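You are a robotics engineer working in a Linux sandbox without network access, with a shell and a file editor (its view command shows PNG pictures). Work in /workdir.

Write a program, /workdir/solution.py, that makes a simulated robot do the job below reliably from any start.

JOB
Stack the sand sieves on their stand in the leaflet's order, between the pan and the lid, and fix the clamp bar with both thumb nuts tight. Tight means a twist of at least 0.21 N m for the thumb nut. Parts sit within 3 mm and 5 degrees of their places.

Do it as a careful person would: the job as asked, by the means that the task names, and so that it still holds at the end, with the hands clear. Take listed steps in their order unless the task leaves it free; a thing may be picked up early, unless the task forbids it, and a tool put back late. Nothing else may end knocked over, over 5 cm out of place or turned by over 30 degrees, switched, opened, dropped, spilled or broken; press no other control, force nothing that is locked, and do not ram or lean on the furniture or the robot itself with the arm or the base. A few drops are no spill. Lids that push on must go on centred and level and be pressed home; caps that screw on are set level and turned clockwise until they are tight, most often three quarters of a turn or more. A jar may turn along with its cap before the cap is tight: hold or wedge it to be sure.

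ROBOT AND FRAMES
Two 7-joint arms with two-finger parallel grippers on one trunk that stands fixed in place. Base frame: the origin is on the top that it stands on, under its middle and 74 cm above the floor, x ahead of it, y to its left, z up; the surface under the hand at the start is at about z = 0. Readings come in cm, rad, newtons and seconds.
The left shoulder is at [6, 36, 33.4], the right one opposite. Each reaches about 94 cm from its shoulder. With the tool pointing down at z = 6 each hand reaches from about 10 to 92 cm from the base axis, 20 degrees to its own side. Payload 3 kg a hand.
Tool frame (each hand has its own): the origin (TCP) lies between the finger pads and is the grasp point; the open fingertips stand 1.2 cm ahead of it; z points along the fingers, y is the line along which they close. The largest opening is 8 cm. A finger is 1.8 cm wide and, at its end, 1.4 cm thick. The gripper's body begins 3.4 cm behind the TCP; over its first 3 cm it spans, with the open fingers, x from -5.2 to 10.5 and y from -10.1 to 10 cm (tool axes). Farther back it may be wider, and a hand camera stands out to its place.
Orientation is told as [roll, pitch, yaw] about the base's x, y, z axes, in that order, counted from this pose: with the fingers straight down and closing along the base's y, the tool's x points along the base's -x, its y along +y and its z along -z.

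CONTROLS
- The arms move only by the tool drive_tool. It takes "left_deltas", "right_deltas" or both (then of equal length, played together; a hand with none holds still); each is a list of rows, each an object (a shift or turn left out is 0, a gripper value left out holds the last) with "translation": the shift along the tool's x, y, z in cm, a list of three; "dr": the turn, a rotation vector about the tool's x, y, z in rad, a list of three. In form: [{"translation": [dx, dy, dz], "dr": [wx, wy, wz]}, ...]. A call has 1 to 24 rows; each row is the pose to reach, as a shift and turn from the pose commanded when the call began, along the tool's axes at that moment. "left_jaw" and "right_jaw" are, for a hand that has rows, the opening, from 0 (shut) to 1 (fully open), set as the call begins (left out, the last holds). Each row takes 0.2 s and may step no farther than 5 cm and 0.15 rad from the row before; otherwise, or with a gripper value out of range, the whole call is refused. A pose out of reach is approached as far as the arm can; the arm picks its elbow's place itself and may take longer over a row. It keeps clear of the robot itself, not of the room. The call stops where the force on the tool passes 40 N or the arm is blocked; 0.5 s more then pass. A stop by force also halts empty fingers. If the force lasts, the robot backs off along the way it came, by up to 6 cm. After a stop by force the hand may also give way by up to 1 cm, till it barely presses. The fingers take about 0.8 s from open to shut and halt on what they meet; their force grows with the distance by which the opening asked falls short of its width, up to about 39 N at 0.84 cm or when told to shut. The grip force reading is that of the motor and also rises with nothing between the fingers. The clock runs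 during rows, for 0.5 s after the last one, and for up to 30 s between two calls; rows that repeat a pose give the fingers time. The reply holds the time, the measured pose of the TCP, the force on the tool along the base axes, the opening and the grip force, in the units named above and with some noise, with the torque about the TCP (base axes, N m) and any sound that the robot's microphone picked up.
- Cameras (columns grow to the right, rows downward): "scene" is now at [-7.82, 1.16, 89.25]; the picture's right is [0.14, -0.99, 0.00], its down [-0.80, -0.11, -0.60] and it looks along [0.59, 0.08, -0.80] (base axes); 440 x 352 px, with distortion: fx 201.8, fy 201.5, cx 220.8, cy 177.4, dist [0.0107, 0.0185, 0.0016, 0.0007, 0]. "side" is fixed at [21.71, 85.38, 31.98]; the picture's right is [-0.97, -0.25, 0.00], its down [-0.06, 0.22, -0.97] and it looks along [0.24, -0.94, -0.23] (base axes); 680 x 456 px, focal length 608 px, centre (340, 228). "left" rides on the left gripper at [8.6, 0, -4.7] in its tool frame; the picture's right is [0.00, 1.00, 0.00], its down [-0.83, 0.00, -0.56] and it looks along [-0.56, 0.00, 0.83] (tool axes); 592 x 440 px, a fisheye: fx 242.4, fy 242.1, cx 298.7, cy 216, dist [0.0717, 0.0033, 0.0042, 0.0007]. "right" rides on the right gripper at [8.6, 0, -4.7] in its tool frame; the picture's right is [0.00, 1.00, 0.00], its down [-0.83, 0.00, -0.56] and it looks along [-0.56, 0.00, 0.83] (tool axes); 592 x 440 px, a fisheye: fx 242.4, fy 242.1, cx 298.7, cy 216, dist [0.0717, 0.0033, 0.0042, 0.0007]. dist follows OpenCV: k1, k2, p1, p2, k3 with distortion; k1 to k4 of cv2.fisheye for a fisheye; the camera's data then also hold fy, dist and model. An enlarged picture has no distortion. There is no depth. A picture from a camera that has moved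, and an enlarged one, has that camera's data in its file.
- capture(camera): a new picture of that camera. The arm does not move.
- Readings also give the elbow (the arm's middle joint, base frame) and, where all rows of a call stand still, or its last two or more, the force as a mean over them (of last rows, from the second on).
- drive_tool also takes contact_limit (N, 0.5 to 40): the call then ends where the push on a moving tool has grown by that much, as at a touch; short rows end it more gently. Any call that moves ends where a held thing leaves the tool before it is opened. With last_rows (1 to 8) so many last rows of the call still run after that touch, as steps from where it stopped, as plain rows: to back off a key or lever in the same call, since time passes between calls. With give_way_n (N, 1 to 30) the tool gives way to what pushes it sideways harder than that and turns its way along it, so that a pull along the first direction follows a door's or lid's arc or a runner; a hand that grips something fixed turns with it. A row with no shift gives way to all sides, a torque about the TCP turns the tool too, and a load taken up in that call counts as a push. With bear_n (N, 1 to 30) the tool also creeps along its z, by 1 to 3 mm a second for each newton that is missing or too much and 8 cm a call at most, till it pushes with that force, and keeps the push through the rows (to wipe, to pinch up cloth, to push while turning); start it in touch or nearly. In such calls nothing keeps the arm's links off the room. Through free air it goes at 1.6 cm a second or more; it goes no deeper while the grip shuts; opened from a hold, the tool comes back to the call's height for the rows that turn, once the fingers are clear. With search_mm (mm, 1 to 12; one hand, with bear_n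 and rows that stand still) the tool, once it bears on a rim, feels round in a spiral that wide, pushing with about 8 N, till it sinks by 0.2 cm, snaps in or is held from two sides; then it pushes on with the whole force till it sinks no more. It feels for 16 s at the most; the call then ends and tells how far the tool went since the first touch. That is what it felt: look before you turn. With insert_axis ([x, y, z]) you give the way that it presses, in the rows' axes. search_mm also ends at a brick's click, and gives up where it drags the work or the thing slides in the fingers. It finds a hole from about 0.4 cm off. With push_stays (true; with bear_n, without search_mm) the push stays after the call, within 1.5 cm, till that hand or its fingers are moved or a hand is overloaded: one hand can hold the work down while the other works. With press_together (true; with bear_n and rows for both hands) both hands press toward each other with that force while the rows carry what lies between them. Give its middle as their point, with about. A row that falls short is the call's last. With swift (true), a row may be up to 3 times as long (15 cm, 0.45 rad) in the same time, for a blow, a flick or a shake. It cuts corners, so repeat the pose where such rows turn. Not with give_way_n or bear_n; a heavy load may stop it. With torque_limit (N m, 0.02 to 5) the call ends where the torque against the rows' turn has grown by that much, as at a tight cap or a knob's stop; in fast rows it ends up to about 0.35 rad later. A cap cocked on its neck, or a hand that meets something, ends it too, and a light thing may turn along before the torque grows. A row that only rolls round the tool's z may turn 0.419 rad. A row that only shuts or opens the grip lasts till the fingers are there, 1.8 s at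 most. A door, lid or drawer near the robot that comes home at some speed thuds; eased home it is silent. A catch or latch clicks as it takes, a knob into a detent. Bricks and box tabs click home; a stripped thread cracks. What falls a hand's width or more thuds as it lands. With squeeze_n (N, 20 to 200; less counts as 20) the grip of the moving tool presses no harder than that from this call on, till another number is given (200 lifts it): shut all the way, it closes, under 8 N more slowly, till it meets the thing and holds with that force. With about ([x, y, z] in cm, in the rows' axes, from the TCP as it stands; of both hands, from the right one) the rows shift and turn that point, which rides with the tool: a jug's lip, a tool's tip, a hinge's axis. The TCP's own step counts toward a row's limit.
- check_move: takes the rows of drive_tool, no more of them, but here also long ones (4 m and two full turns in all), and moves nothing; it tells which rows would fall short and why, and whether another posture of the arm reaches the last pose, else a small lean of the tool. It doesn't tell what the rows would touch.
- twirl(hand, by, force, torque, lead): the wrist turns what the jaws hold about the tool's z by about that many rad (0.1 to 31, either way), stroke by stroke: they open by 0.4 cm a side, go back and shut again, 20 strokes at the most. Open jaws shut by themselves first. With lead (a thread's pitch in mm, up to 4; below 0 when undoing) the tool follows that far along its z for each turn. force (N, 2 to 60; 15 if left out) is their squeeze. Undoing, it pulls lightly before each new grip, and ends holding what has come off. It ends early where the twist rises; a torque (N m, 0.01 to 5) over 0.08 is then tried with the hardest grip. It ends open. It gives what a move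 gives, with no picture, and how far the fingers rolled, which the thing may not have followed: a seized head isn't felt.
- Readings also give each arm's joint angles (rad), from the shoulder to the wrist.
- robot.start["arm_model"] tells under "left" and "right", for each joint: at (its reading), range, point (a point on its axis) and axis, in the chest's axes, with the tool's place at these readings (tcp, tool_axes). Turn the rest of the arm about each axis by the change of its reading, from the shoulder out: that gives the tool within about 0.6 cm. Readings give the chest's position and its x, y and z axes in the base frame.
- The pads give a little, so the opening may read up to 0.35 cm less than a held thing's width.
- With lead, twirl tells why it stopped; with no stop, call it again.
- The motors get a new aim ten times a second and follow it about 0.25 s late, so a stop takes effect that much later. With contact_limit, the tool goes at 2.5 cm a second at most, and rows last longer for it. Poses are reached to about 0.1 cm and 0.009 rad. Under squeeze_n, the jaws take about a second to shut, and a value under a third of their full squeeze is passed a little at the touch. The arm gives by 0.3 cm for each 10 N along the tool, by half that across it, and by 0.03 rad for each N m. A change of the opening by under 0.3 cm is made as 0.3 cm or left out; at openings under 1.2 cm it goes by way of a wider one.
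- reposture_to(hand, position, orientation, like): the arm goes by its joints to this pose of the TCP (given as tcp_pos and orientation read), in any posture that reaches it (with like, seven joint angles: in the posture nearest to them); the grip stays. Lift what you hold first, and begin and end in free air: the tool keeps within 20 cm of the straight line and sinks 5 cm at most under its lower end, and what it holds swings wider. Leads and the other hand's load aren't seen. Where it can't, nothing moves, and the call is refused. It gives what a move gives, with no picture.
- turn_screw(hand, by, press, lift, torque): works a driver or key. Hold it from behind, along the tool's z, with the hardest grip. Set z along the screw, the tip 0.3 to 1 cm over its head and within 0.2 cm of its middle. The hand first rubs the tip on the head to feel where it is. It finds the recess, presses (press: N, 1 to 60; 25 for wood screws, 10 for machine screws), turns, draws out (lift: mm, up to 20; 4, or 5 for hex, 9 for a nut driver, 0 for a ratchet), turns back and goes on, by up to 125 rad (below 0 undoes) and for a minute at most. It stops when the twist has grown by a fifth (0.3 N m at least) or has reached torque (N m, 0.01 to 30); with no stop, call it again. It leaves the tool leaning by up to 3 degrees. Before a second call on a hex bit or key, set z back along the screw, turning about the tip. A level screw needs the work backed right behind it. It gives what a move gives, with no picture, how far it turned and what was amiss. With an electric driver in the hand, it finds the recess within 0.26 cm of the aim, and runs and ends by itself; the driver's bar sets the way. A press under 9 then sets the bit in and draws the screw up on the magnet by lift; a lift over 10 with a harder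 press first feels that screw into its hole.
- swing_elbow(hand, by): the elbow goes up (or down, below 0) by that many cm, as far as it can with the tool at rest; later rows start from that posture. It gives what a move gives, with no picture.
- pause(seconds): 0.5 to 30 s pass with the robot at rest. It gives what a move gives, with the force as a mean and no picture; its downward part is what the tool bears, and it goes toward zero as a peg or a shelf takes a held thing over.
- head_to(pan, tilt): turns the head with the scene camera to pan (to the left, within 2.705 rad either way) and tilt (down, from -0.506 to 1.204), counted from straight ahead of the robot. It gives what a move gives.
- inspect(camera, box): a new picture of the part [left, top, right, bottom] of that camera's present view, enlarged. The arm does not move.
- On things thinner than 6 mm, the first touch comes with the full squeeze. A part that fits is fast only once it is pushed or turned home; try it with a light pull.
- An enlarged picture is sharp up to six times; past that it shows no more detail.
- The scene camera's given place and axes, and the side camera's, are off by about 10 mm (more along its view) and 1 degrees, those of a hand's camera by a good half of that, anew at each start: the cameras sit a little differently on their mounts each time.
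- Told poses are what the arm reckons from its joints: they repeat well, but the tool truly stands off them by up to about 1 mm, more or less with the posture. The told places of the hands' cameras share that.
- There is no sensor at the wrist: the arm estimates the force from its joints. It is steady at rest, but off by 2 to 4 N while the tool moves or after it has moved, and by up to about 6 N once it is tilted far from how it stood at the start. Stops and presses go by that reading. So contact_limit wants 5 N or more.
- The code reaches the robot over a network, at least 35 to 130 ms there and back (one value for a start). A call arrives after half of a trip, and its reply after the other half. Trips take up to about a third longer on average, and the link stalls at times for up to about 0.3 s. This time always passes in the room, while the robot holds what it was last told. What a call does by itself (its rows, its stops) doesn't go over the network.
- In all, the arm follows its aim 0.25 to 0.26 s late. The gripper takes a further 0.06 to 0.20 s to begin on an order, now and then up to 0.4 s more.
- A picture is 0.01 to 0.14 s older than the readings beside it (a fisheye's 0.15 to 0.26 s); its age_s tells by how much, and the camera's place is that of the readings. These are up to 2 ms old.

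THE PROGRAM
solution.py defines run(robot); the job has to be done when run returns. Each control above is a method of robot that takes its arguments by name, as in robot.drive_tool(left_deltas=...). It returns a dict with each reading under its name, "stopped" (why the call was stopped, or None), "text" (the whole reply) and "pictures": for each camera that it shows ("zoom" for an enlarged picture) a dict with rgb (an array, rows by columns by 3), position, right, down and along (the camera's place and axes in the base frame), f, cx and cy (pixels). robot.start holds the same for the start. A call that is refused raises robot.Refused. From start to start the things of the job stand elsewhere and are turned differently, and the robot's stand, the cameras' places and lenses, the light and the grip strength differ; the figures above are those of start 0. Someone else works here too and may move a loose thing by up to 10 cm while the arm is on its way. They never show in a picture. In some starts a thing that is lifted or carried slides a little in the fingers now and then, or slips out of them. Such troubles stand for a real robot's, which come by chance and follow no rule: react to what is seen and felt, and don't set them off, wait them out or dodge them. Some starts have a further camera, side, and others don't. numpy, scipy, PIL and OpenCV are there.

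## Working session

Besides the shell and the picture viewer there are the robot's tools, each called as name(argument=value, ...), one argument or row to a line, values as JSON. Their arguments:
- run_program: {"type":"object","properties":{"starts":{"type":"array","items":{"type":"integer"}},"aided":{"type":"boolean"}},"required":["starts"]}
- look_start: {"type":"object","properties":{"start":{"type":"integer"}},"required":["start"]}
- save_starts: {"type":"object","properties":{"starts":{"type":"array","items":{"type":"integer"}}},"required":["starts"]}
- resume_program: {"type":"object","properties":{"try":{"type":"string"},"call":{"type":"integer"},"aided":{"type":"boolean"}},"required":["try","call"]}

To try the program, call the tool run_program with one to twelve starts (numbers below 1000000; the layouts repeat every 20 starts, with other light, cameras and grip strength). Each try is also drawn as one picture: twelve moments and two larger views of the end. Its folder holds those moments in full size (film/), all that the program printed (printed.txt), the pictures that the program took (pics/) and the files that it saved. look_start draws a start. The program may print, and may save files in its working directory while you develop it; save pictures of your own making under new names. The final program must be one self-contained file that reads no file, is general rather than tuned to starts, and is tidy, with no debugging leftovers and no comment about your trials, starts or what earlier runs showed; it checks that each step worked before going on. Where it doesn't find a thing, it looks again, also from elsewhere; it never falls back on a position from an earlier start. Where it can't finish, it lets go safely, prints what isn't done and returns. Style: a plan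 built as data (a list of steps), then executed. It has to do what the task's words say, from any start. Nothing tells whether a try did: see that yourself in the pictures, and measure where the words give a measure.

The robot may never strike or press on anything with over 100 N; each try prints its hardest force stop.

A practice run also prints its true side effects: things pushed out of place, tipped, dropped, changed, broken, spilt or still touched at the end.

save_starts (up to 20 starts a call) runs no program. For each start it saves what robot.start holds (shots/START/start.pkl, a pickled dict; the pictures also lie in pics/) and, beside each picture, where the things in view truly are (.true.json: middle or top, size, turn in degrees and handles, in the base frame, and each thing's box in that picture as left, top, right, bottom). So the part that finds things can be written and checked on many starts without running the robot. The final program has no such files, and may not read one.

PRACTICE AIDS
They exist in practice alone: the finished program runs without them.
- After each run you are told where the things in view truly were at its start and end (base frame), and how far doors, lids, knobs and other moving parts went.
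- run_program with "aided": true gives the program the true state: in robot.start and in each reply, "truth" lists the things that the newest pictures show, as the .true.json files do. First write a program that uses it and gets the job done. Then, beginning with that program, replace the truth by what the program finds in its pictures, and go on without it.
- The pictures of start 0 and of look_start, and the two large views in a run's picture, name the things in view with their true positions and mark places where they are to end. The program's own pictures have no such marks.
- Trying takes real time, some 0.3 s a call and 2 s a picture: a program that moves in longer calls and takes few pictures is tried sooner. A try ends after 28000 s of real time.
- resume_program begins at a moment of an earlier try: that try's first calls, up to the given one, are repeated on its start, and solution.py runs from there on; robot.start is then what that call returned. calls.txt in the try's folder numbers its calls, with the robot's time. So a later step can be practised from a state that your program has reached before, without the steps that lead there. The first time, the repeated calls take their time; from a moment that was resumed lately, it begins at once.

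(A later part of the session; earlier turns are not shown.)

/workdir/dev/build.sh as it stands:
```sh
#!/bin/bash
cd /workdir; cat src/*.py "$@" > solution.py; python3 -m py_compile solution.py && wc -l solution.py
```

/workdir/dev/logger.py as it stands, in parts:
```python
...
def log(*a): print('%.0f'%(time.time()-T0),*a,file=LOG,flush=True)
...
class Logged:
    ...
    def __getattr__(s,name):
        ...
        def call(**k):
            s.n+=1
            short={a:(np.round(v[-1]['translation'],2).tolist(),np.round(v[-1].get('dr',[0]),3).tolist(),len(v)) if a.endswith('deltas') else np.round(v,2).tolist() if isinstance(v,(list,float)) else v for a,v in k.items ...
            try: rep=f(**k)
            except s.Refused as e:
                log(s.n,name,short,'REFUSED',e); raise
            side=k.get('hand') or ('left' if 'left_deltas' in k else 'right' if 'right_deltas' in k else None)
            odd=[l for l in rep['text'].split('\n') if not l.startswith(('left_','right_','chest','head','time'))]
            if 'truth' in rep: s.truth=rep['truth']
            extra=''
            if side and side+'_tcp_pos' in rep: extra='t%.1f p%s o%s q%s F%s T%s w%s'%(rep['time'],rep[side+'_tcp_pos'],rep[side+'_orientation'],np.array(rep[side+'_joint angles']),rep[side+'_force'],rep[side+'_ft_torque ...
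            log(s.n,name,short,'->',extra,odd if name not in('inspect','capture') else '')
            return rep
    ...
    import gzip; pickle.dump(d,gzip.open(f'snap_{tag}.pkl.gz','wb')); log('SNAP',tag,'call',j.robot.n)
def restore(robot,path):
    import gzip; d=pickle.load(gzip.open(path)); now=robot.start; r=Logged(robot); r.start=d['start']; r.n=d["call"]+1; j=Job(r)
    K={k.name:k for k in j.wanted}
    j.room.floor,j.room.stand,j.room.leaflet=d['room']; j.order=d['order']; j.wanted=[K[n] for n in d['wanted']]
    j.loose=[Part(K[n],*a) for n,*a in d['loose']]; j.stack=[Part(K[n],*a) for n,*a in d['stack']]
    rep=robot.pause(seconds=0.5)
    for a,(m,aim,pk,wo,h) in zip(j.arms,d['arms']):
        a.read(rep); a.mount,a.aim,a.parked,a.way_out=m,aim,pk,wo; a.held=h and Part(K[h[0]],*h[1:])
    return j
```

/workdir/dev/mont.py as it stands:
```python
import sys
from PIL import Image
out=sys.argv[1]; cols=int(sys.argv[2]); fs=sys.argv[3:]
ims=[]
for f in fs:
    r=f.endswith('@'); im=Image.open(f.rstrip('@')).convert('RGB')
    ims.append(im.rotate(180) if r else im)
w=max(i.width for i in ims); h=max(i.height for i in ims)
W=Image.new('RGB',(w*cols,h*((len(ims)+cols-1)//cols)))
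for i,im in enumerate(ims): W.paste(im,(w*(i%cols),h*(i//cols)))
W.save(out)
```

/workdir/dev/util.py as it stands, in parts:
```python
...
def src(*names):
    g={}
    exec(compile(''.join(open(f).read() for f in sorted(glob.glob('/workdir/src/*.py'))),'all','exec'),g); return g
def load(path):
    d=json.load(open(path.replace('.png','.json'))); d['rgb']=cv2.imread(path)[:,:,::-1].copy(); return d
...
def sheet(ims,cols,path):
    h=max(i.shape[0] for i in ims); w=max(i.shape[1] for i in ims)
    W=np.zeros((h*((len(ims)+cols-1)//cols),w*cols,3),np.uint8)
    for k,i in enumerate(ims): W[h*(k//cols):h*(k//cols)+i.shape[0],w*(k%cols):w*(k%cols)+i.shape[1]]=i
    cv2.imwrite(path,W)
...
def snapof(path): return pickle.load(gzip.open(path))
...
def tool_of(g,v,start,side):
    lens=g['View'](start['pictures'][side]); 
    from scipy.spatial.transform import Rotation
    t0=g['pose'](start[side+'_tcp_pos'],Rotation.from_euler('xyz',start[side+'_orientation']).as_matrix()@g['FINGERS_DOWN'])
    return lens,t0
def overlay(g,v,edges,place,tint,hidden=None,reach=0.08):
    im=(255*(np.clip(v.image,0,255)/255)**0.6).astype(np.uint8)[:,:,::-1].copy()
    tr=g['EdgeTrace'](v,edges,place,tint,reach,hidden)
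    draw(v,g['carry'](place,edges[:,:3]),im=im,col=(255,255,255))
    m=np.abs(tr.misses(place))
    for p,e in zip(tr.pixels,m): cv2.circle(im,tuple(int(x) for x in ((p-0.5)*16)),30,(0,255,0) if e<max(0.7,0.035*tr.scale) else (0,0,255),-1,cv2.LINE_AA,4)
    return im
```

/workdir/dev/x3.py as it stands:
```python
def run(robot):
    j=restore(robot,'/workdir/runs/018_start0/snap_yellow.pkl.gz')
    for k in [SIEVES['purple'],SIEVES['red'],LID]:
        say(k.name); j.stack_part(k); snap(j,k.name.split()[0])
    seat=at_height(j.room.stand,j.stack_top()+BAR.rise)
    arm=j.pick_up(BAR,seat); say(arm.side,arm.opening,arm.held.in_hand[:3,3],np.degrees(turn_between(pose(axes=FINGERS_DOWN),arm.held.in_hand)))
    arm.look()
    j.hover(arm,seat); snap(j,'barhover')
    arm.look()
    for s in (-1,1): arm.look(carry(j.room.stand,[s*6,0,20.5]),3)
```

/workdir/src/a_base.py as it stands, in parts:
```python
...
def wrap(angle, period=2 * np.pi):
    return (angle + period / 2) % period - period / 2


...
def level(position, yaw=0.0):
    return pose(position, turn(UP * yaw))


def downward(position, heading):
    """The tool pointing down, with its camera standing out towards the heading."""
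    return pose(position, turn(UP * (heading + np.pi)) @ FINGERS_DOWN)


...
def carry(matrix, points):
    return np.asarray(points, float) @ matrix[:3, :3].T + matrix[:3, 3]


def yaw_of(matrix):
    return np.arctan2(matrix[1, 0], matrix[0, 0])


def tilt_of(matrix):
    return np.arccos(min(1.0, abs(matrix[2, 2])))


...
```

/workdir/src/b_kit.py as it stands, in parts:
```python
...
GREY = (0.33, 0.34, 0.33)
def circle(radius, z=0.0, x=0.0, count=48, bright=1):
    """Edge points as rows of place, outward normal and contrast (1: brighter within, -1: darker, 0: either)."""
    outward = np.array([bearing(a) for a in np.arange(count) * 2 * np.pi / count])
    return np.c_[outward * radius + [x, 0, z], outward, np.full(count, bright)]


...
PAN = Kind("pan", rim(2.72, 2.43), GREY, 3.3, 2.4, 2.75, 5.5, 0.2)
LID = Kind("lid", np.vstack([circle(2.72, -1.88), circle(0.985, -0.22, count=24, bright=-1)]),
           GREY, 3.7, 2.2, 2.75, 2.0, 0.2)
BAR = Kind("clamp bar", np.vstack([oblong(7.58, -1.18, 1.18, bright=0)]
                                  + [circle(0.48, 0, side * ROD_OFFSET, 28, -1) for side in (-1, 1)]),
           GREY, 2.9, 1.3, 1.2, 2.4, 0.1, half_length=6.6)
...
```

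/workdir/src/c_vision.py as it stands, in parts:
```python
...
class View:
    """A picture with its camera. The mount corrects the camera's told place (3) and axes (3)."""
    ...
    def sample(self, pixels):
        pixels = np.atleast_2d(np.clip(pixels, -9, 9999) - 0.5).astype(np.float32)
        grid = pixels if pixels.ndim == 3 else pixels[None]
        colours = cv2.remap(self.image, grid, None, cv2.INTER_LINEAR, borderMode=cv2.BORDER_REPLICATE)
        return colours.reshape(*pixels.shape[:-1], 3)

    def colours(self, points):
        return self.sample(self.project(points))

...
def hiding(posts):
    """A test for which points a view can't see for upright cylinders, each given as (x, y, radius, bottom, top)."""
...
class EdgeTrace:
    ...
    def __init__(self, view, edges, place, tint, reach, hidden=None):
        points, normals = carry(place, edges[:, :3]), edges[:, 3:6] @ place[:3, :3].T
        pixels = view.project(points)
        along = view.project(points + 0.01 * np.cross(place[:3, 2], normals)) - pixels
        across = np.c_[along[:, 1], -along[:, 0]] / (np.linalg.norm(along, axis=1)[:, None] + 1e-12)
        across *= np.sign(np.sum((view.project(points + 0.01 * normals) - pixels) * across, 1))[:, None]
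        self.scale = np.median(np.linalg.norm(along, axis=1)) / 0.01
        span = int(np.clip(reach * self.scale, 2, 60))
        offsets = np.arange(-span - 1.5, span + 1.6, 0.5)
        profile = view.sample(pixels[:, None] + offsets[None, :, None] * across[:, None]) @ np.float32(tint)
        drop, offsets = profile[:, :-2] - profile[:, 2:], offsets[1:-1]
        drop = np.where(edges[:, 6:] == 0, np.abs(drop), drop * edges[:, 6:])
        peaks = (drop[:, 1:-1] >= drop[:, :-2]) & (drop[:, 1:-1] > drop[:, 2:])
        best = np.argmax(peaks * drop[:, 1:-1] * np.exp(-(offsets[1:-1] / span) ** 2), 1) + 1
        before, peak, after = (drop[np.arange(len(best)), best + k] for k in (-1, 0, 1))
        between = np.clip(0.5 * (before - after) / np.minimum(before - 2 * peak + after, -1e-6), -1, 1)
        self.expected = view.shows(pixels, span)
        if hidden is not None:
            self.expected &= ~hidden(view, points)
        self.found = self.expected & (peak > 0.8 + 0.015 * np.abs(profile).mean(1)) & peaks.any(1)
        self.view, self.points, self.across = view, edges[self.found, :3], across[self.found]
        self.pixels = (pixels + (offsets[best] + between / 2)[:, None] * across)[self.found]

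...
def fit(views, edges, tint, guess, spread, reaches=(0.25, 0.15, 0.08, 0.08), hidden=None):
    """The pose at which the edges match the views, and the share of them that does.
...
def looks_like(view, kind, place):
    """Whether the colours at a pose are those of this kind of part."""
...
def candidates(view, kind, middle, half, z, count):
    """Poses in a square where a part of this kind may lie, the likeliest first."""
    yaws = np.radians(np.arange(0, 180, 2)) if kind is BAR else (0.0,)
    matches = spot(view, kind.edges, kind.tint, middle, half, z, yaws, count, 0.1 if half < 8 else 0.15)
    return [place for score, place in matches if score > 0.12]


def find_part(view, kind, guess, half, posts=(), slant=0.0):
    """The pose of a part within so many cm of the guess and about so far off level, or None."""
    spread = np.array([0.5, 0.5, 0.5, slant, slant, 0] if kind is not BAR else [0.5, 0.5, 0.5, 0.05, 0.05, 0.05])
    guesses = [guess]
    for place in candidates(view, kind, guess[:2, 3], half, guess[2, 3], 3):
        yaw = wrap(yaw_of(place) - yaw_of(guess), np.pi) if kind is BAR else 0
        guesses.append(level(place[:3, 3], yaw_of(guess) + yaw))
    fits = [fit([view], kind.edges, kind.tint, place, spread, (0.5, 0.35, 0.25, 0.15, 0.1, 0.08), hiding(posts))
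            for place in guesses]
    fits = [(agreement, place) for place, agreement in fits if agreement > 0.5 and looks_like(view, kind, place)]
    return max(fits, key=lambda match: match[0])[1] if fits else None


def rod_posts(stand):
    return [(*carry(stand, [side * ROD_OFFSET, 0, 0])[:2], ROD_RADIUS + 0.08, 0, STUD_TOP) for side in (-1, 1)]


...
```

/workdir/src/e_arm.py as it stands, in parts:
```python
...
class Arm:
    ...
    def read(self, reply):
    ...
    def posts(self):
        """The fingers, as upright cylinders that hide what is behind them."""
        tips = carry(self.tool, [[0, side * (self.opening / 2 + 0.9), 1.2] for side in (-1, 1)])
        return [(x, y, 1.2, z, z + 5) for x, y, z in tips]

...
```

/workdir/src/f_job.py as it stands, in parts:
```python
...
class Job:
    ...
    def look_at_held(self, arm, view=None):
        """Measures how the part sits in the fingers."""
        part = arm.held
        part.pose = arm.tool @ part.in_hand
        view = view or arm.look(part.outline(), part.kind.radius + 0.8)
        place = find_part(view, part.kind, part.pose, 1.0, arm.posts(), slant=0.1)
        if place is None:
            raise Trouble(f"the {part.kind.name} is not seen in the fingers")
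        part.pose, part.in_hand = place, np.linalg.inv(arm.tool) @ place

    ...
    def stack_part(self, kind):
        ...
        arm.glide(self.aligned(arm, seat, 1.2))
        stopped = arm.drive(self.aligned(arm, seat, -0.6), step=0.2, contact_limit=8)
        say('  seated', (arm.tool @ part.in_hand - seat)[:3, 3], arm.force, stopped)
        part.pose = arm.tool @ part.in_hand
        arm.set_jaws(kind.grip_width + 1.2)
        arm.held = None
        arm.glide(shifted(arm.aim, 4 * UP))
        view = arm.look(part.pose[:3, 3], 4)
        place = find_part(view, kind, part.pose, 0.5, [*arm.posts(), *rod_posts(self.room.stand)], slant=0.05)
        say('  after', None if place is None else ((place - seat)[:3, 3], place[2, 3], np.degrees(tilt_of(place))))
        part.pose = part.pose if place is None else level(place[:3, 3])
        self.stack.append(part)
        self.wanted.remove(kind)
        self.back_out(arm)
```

View /workdir/view/m.png

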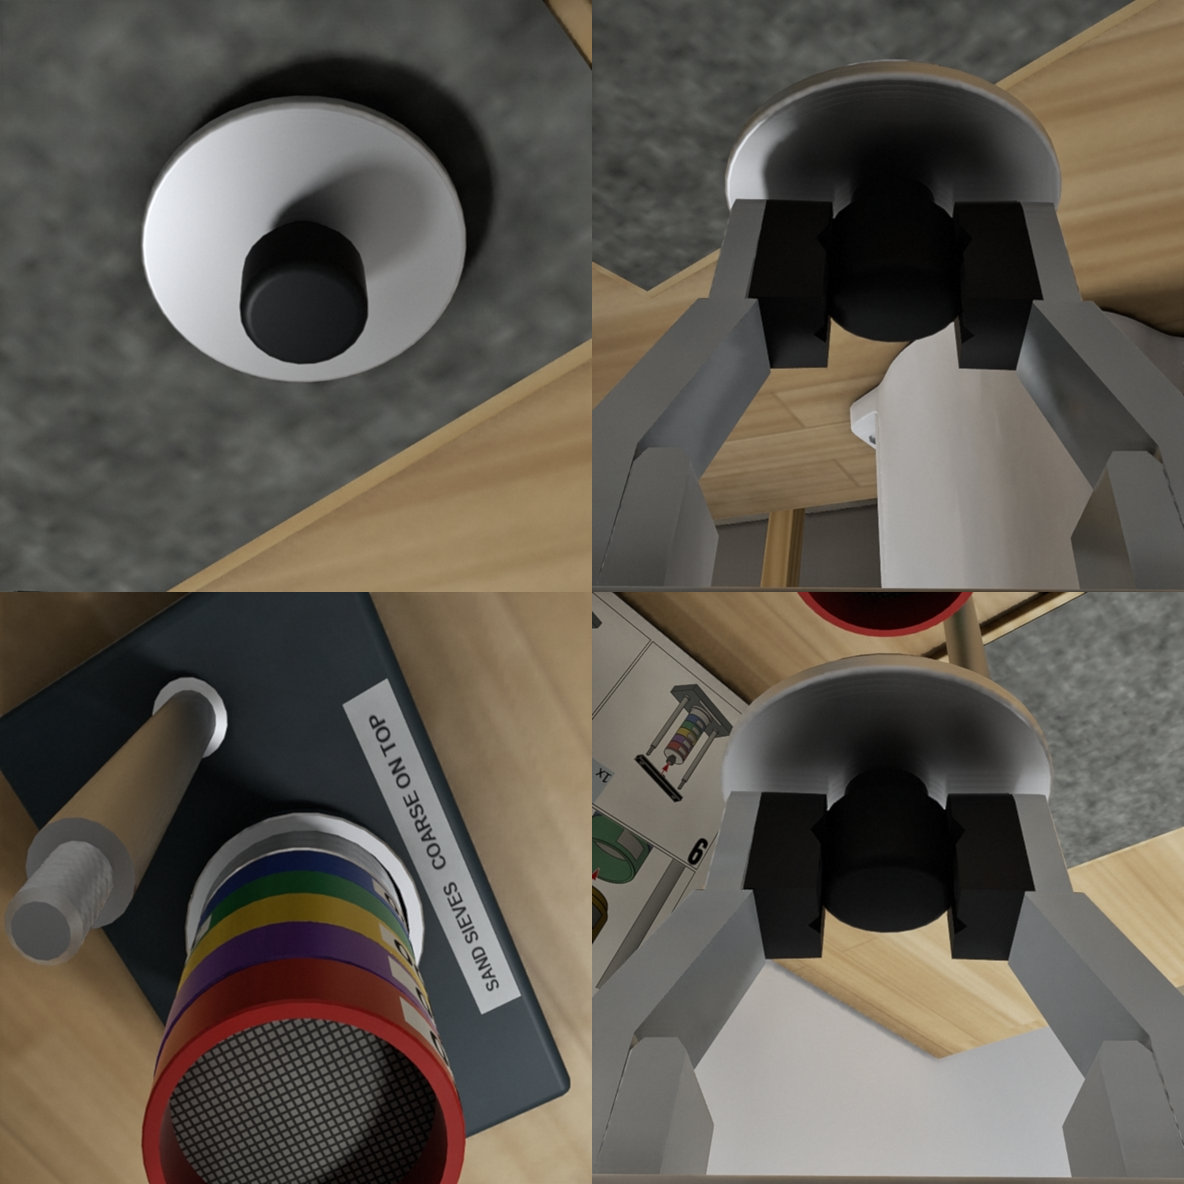

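```bash
cd /workdir && python3 - <<'E'
p='src/c_vision.py'; s=open(p).read()
old='''        profile = view.sample(pixels[:, None] + offsets[None, :, None] * across[:, None]) @ np.float32(tint)
        drop, offsets = profile[:, :-2] - profile[:, 2:], offsets[1:-1]
        drop = np.where(edges[:, 6:] == 0, np.abs(drop), drop * edges[:, 6:])
'''
new='''        colours = view.sample(pixels[:, None] + offsets[None, :, None] * across[:, None])
        profile, change, offsets = colours @ np.float32(tint), colours[:, :-2] - colours[:, 2:], offsets[1:-1]
        drop = np.where(edges[:, 6:] == 0, np.abs(change).max(2), change @ np.float32(tint) * edges[:, 6:])
'''
assert old in s; s=s.replace(old,new); open(p,'w').write(s)
E
cat > dev/t_lid.py <<'E'
sys=__import__('sys'); sys.path.insert(0,'dev')
from util import *
G=src(); globals().update(G)
S=snapof('runs/019_start0/snap_red.pkl.gz'); m=S['arms'][1][0]; lens,t0=tool_of(G,None,S['start'],'right')
ims=[]
for n in (307,315,323):
    v=View(load(f'runs/019_start0/pics/{n}_zoom.png'),m)
    # the zoom camera is turned; the tool from the log
    tool={307:downward((31.63,-37.46,10.51),2.793-np.pi),315:downward((31.61,-37.57,10.48),2.793-np.pi),323:downward((34.83,1.24,24.01),0.906-np.pi)}[n]
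    g=level([31.64,-37.56,3.68]) if n==307 else level(tool[:3,3]+[0,0,0.2])
    w=3.76 if n==307 else 1.86
    tips=carry(tool,[[0,s*(w/2+0.9),1.2] for s in(-1,1)]); posts=[(x,y,1.2,z,z+5) for x,y,z in tips]+[(*g[:2,3],1.0,g[2,3]-2,g[2,3]-0.25)]
    for E in (np.vstack([circle(2.72,-1.88,bright=0,count=72),circle(0.985,-0.22,count=24,bright=-1)]),
              np.vstack([circle(2.74,-1.88,bright=0),circle(2.74,-2.12,bright=0),circle(0.985,-0.22,count=24,bright=-1)])):
        p,a=fit([v],E,GREY,g,np.array([.5,.5,.5,.1,.1,0]),(0.25,0.15,0.1,0.08),hiding(posts))
        print(n,a,(np.linalg.inv(tool)@p)[:3,3],np.degrees(tilt_of(p)),p[:3,3])
        ims.append(overlay(G,v,E,p,GREY,hiding(posts)))
sheet(ims[0::2]+ims[1::2],3,'view/m.png')
E
python3 dev/t_lid.py
```

```text
307 0.9012345679012346 [0.   0.13 6.89] 0.7989840977526622 [ 31.59 -37.58   3.62]
307 0.6534653465346535 [-0.04  0.12  6.98] 0.7228459701358825 [ 31.55 -37.56   3.53]
315 0.7555555555555555 [-0.    0.04 -0.25] 0.9350694741679415 [ 31.6  -37.6   10.73]
315 0.6071428571428571 [-0.07  0.03 -0.21] 1.0802003791054506 [ 31.53 -37.57  10.69]
323 0.9210526315789473 [-0.05  0.04 -0.18] 1.7586704443372043 [34.83  1.31 24.19]
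323 0.5789473684210527 [ 0.01 -0.08 -0.22] 2.865765946095198 [34.88  1.18 24.23]
```

View /workdir/view/m.png

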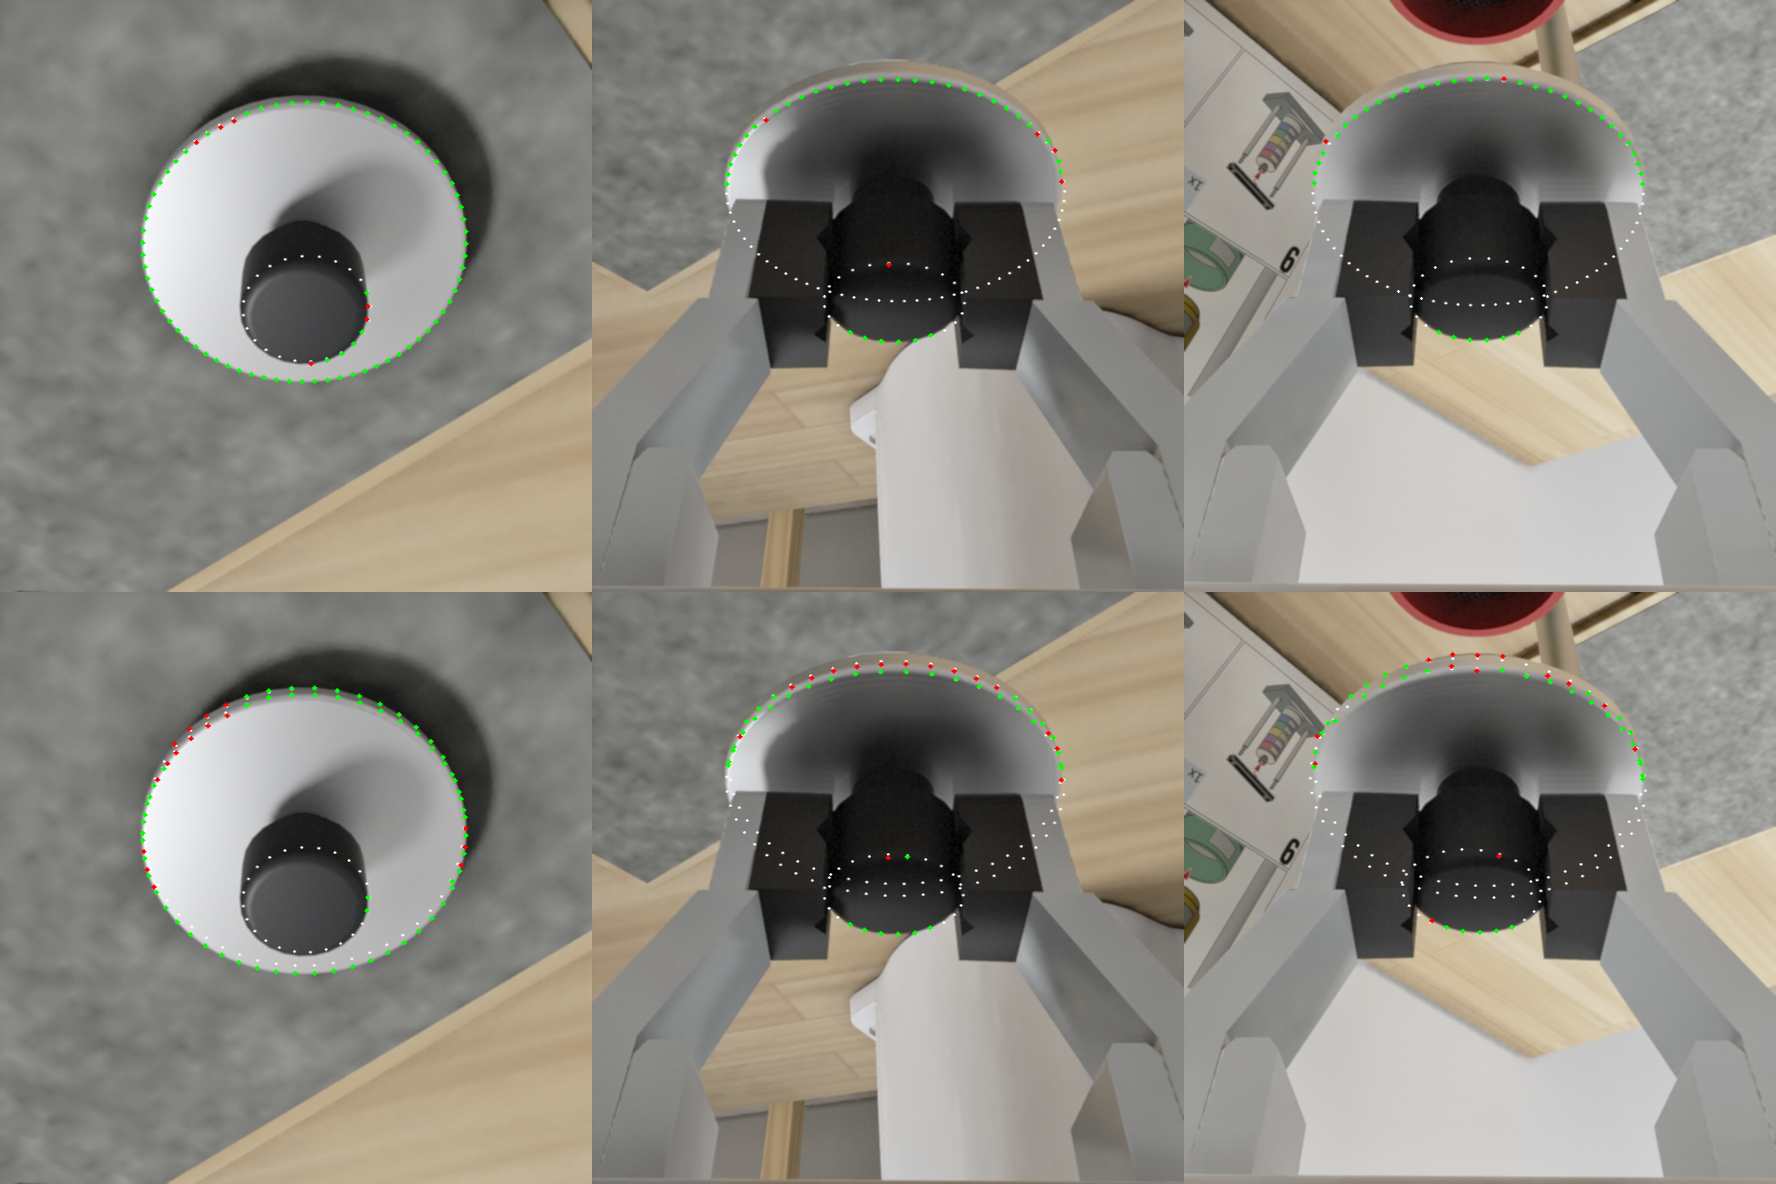

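```bash
cd /workdir && python3 - <<'E'
p='src/c_vision.py'; s=open(p).read()
s=s.replace("drop = np.where(edges[:, 6:] == 0, np.abs(change).max(2), change @ np.float32(tint) * edges[:, 6:])","drop = np.where(np.abs(edges[:, 6:]) < 1, np.abs(change).max(2), change @ np.float32(tint) * edges[:, 6:])")
old=s[s.index('def find_part'):s.index('def rod_posts')]
new='''def find_part(view, kind, guess, half, posts=(), held=False):
    """The pose of a part within so many cm of the guess, or None."""
    slant = 0.1 if held else 0.04
    spread = np.array([0.5, 0.5, 0.5, slant, slant, 0.05 if kind is BAR else 0])
    guesses, fits = [guess], []
    for place in candidates(view, kind, guess[:2, 3], half, guess[2, 3], 3):
        yaw = wrap(yaw_of(place) - yaw_of(guess), np.pi) if kind is BAR else 0
        guesses.append(level(place[:3, 3], yaw_of(guess) + yaw))
    for place in guesses:
        knob = [(*place[:2, 3], 0.9, place[2, 3] - 2, place[2, 3] - 0.5)] if kind is LID else []
        place, agreement = fit([view], kind.edges, kind.tint, place, spread, (0.5, 0.35, 0.25, 0.15, 0.1, 0.08),
                               hiding([*posts, *knob]))
        if agreement > 0.4 if held else agreement > 0.55 and looks_like(view, kind, place):
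            fits.append((agreement, place))
    return max(fits, key=lambda match: match[0])[1] if fits else None


'''
s=s.replace(old,new); open(p,'w').write(s)
p='src/b_kit.py'; s=open(p).read()
s=s.replace('''    """Edge points as rows of place, outward normal and contrast (1: brighter within, -1: darker, 0: either)."""''','''    """Edge points as rows of place, outward normal and contrast.

    The contrast is 1 where it is brighter within and -1 where it is darker; it lies between where that varies.
    """''')
s=s.replace("circle(2.72, -1.88), circle(0.985","circle(2.72, -1.88, count=72, bright=0.7), circle(0.985")
open(p,'w').write(s)
p='src/f_job.py'; s=open(p).read()
s=s.replace("arm.posts(), slant=0.1)","arm.posts(), held=True)").replace("*rod_posts(self.room.stand)], slant=0.05)","*rod_posts(self.room.stand)])")
open(p,'w').write(s)
E
grep SNAP runs/019_start0/log.txt
sed -i "s#018_start0/snap_yellow#019_start0/snap_red#; s/\[SIEVES\['purple'\],SIEVES\['red'\],LID\]/[LID]/" dev/x3.py; dev/build.sh dev/logger.py dev/x3.py; sed -n '260,264p' runs/019_start0/calls.txt
```

```text
350 SNAP purple call 232
416 SNAP red call 262
1151 solution.py
260 371.2 s reposture_to
261 372.4 s drive_tool
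262 373.4 s pause
263 373.5 s inspect
264 373.6 s check_move
```

```bash
cd /workdir && grep -B1 'SNAP red' runs/019_start0/log.txt | cut -c1-140; sed -n '255,258p' runs/019_start0/calls.txt
python3 - <<'E'
p='dev/logger.py'; s=open(p).read()
s=s.replace("log(s.n,name,short,'REFUSED',e); raise","s.n-=1; log(s.n,name,short,'REFUSED',e); raise")
s=s.replace("def restore(robot,path):","def restore(robot,path,call=None):").replace('r.n=d["call"]+1','r.n=(call or d["call"])+1')
open(p,'w').write(s)
E
sed -i "s#snap_red.pkl.gz')#snap_red.pkl.gz',257)#" dev/x3.py; dev/build.sh dev/logger.py dev/x3.py
```

```text
416 262 drive_tool {'left_deltas': ([-0.07, 0.1, -5.93], [-0.002, 0.002, -0.001], 2)} -> t361.4 p[34.85, 1.2, 23.98] o[0.002, 0.003, 0.906] 
416 SNAP red call 262
255 360.0 s pause
256 360.2 s inspect
257 361.4 s drive_tool
258 366.2 s reposture_to
1151 solution.py
```

resume_program(
  try="runs/019_start0",
  call=257,
)

```text
start 0: the program ran to its end; ended at 432 s after 54 calls; force stops 0; side effects: sv bar is still touched; picture: runs/020_start0/film.png
truly, at the start (base frame, cm): sieve stand middle [34.8, 1.3, 9.6], turned -100.0 degrees; sieve pan middle [27.3, -26.3, 2.1], turned -69.0 degrees; blue sieve middle [45.4, 20.8, 2.2], turned -17.0 degrees; green sieve middle [31.1, 34.3, 2.2], turned -92.0 degrees; yellow sieve middle [43.5, 35.7, 2.2], turned -150.0 degrees; purple sieve middle [30.5, 20.3, 2.2], turned -92.0 degrees; red sieve middle [37.8, 27.0, 2.2], turned -92.0 degrees; sieve lid middle [31.6, -37.5, 2.3], turned -69.0 degrees; clamp bar middle [42.6, -26.9, 2.3], turned -69.0 degrees; thumb nut middle [34.7, -25.1, 1.7], turned -69.0 degrees; thumb nut middle [39.0, -33.6, 1.7], turned -152.0 degrees; sieve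 leaflet middle [62.6, -6.5, 13.3], turned -90.0 degrees; clamp board middle [35.1, -29.8, 1.0], turned -69.0 degrees; sieve board middle [37.8, 27.0, 0.5], turned -92.0 degrees
truly, at the end (base frame, cm): sieve stand middle [34.8, 1.3, 9.6], turned -100.0 degrees; sieve pan middle [34.9, 1.3, 3.3], turned 103.0 degrees; blue sieve middle [34.9, 1.3, 5.2], turned -102.0 degrees; green sieve middle [34.9, 1.3, 7.2], turned 35.0 degrees; yellow sieve middle [34.8, 1.2, 9.1], turned -99.0 degrees; purple sieve middle [34.9, 1.2, 11.1], turned 79.0 degrees; red sieve middle [34.9, 1.2, 13.1], turned -101.0 degrees; sieve lid middle [35.1, 1.3, 15.6], turned -178.0 degrees; clamp bar middle [34.8, 1.3, 23.5], turned 80.0 degrees; thumb nut middle [34.7, -25.1, 1.7], turned -69.0 degrees; thumb nut middle [39.0, -33.6, 1.7], turned -152.0 degrees; sieve leaflet middle [62.6, -6.5, 13.3], turned -90.0 degrees; sieve board middle [37.8, 27.0, 0.5], turned -92.0 degrees; clamp board middle [35.1, -29.8, 1.0], turned -69.0 degrees
142 lid
202   inhand [ 0.33  0.05 -0.35] tilt 7.9 below-guess [-0.02  0.02  0.01] 0.5102040816326531
210   seated [0.08 0.03 0.68] [-0.4  1.   1.2] stopped in row 6 (right hand): the force on the tool changed by as much as was asked; the commanded pose now lies on the row's line, as far along as the tool got
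218   after (array([-0.1 , -0.1 ,  0.36]), np.float64(16.994380056166396), np.float64(12.802394591877349))
246 right 2.35 [ 0.04  0.07 -0.1 ] [ -0.26  -0.24 179.88]
```

```bash
cd /workdir && ls runs/020_start0/pics/*.png; python3 dev/mont.py view/m.png 4 $(ls runs/020_start0/pics/*.png | tail -12); grep -E 'drive_tool|SNAP' runs/020_start0/log.txt | cut -c1-250
```

```text
runs/020_start0/pics/305_zoom.png
runs/020_start0/pics/312_zoom.png
runs/020_start0/pics/320_zoom.png
runs/020_start0/pics/321_zoom.png
runs/020_start0/pics/325_zoom.png
runs/020_start0/pics/331_zoom.png
runs/020_start0/pics/339_zoom.png
runs/020_start0/pics/346_zoom.png
runs/020_start0/pics/347_right.png
runs/020_start0/pics/352_right.png
runs/020_start0/pics/353_zoom.png
runs/020_start0/pics/354_zoom.png
155 262 drive_tool {'right_deltas': ([0, 0, 0], [0], 1), 'right_jaw': 0.48} -> t374.6 p[31.56, -37.49, 10.53] o[-0.003, 0.002, 2.793] q[ 0.79  0.2  -0.98  2.65 -2.71 -0.41 -0.23] F[-1.1, 0.6, 0.6] T[0.04, -0.07, -0.16] w3.76 ["right joints allow a tu
159 266 drive_tool {'right_deltas': ([0.08, 0.09, 0.0], [0.0, 0.0, -0.0], 1)} -> t376.7 p[31.59, -37.58, 10.53] o[-0.003, 0.002, 2.793] q[ 0.78  0.2  -0.98  2.65 -2.71 -0.41 -0.23] F[-0.8, 1.5, -0.2] T[-0.11, 0.08, -0.18] w3.76 ["right joints allow a
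162 267 drive_tool {'right_deltas': ([-0.0, 0.0, 7.07], [0.0, 0.0, 0.0], 3), 'contact_limit': 10} -> t380.0 p[31.57, -37.61, 3.42] o[0.0, 0.002, 2.793] q[ 0.17  0.35 -0.46  2.69 -2.3  -0.2  -0.74] F[-0.5, -2.2, 0.3] T[0.12, 0.04, -0.01] w3.76 ["right
165 268 drive_tool {'right_deltas': ([0, 0, 0], [0], 5), 'right_jaw': 0.0} -> t382.0 p[31.67, -37.57, 3.44] o[0.0, 0.002, 2.793] q[ 0.18  0.35 -0.46  2.69 -2.3  -0.21 -0.74] F[-1.6, -2.6, 0.9] T[0.16, -0.05, -0.05] w1.88 ["right joints allow a turn a
167 269 drive_tool {'right_deltas': ([-0.0, 0.0, -7.07], [0.0, 0.0, 0.0], 3)} -> t383.2 p[31.6, -37.59, 10.44] o[-0.002, 0.0, 2.793] q[ 0.81  0.21 -1.01  2.66 -2.68 -0.41 -0.27] F[-1.5, 1.1, -0.8] T[-0.06, -0.1, -0.39] w1.88 ["right joints allow a tu
195 279 drive_tool {'right_deltas': ([0.11, 0.06, 0.0], [0.0, 0.0, 0.0], 1)} -> t394.6 p[34.75, 1.23, 23.97] o[-0.005, -0.002, 0.911] q[ 0.79 -0.1   0.12  2.45  0.01  0.79 -0.  ] F[0.9, -0.2, -0.4] T[0.1, 0.09, -0.13] w1.88 ["right joints allow a tur
199 280 drive_tool {'right_deltas': ([0.02, -0.01, 3.57], [0.0, 0.0, 0.0], 2), 'contact_limit': 10} -> t396.6 p[34.72, 1.15, 20.44] o[-0.005, -0.002, 0.911] q[ 0.79 -0.04  0.13  2.48 -0.    0.69  0.  ] F[-0.7, -0.7, -0.7] T[0.25, 0.05, 0.12] w1.88 ["
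206 283 drive_tool {'right_deltas': ([-0.43, -0.1, 2.94], [0.0, 0.0, 0.0], 1), 'contact_limit': 10} -> t399.6 p[35.03, 1.49, 17.48] o[-0.005, -0.002, 0.911] q[ 0.78  0.04  0.13  2.48 -0.02  0.62  0.02] F[-0.9, -0.2, 0.9] T[0.13, -0.07, 0.04] w1.88 ["
210 284 drive_tool {'right_deltas': ([0.01, -0.06, 1.79], [0.0, 0.0, 0.0], 9), 'contact_limit': 8} -> t401.4 p[35.16, 1.48, 16.97] o[-0.003, -0.012, 0.911] q[ 0.78  0.05  0.13  2.49 -0.02  0.59  0.01] F[-0.4, 1.0, 1.2] T[0.03, -0.09, -0.08] w1.88 ["r
213 285 drive_tool {'right_deltas': ([0, 0, 0], [0], 4), 'right_jaw': 0.4} -> t402.9 p[35.11, 1.43, 16.92] o[-0.003, 0.002, 0.911] q[ 0.78  0.06  0.13  2.48 -0.02  0.61  0.01] F[0.2, -0.9, 0.4] T[0.13, 0.08, -0.08] w3.17 ["right joints allow a turn a
215 286 drive_tool {'right_deltas': ([-0.05, -0.01, -4.0], [0.0, 0.0, 0.0], 2), 'contact_limit': 10} -> t405.1 p[35.13, 1.46, 20.91] o[-0.003, 0.0, 0.911] q[ 0.78 -0.03  0.14  2.46  0.    0.71 -0.  ] F[-1.4, 0.4, -1.6] T[-0.01, -0.13, -0.32] w3.17 ["
219 289 drive_tool {'right_deltas': ([0.42, 0.18, -3.04], [-0.003, 0.012, 0.004], 2)} -> t407.2 p[34.76, 1.25, 23.96] o[0.003, 0.007, 0.902] q[ 0.77 -0.1   0.14  2.44  0.02  0.81 -0.01] F[-0.4, -1.1, -2.5] T[0.1, -0.01, -0.31] w3.17 ["right joints al
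219 SNAP lid call 289
228 293 drive_tool {'right_deltas': ([0, 0, 0], [0], 1), 'right_jaw': 0.52} -> t413.9 p[42.51, -26.96, 10.46] o[0.004, 0.0, -1.203] q[0.15 0.01 0.09 2.8  0.   0.32 1.45] F[0.0, -0.1, 0.2] T[0.11, 0.19, -0.05] w4.17 ["right joints allow a turn about t
232 297 drive_tool {'right_deltas': ([0.02, 0.05, 0.0], [0.0, 0.0, 0.004], 1)} -> t416.3 p[42.6, -26.92, 10.46] o[0.004, 0.0, -1.203] q[0.15 0.02 0.09 2.8  0.   0.33 1.45] F[0.1, -1.3, 0.4] T[0.2, 0.18, -0.1] w4.17 ["right joints allow a turn about t
237 298 drive_tool {'right_deltas': ([0.0, 0.0, 7.71], [0.0, 0.0, 0.0], 3), 'contact_limit': 10} -> t419.9 p[42.55, -26.92, 2.75] o[0.002, 0.0, -1.203] q[ 0.15  0.31  0.05  2.75 -0.18  0.08  1.58] F[-1.7, -0.3, 1.0] T[0.11, -0.16, 0.02] w4.17 ["right
240 299 drive_tool {'right_deltas': ([0, 0, 0], [0], 5), 'right_jaw': 0.0} -> t421.7 p[42.55, -26.91, 2.73] o[0.002, 0.002, -1.203] q[ 0.15  0.31  0.05  2.75 -0.17  0.08  1.58] F[-1.5, 0.1, 0.8] T[0.1, -0.17, 0.01] w2.35 ["right joints allow a turn a
242 300 drive_tool {'right_deltas': ([0.0, 0.0, -7.71], [0.0, 0.0, 0.0], 3)} -> t422.9 p[42.51, -26.9, 10.51] o[0.002, 0.002, -1.203] q[ 0.06  0.01  0.18  2.8  -0.    0.33  1.45] F[0.2, -0.8, -3.2] T[0.15, 0.1, -0.28] w2.35 ["right joints allow a tur
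261 SNAP barhover call 306
```

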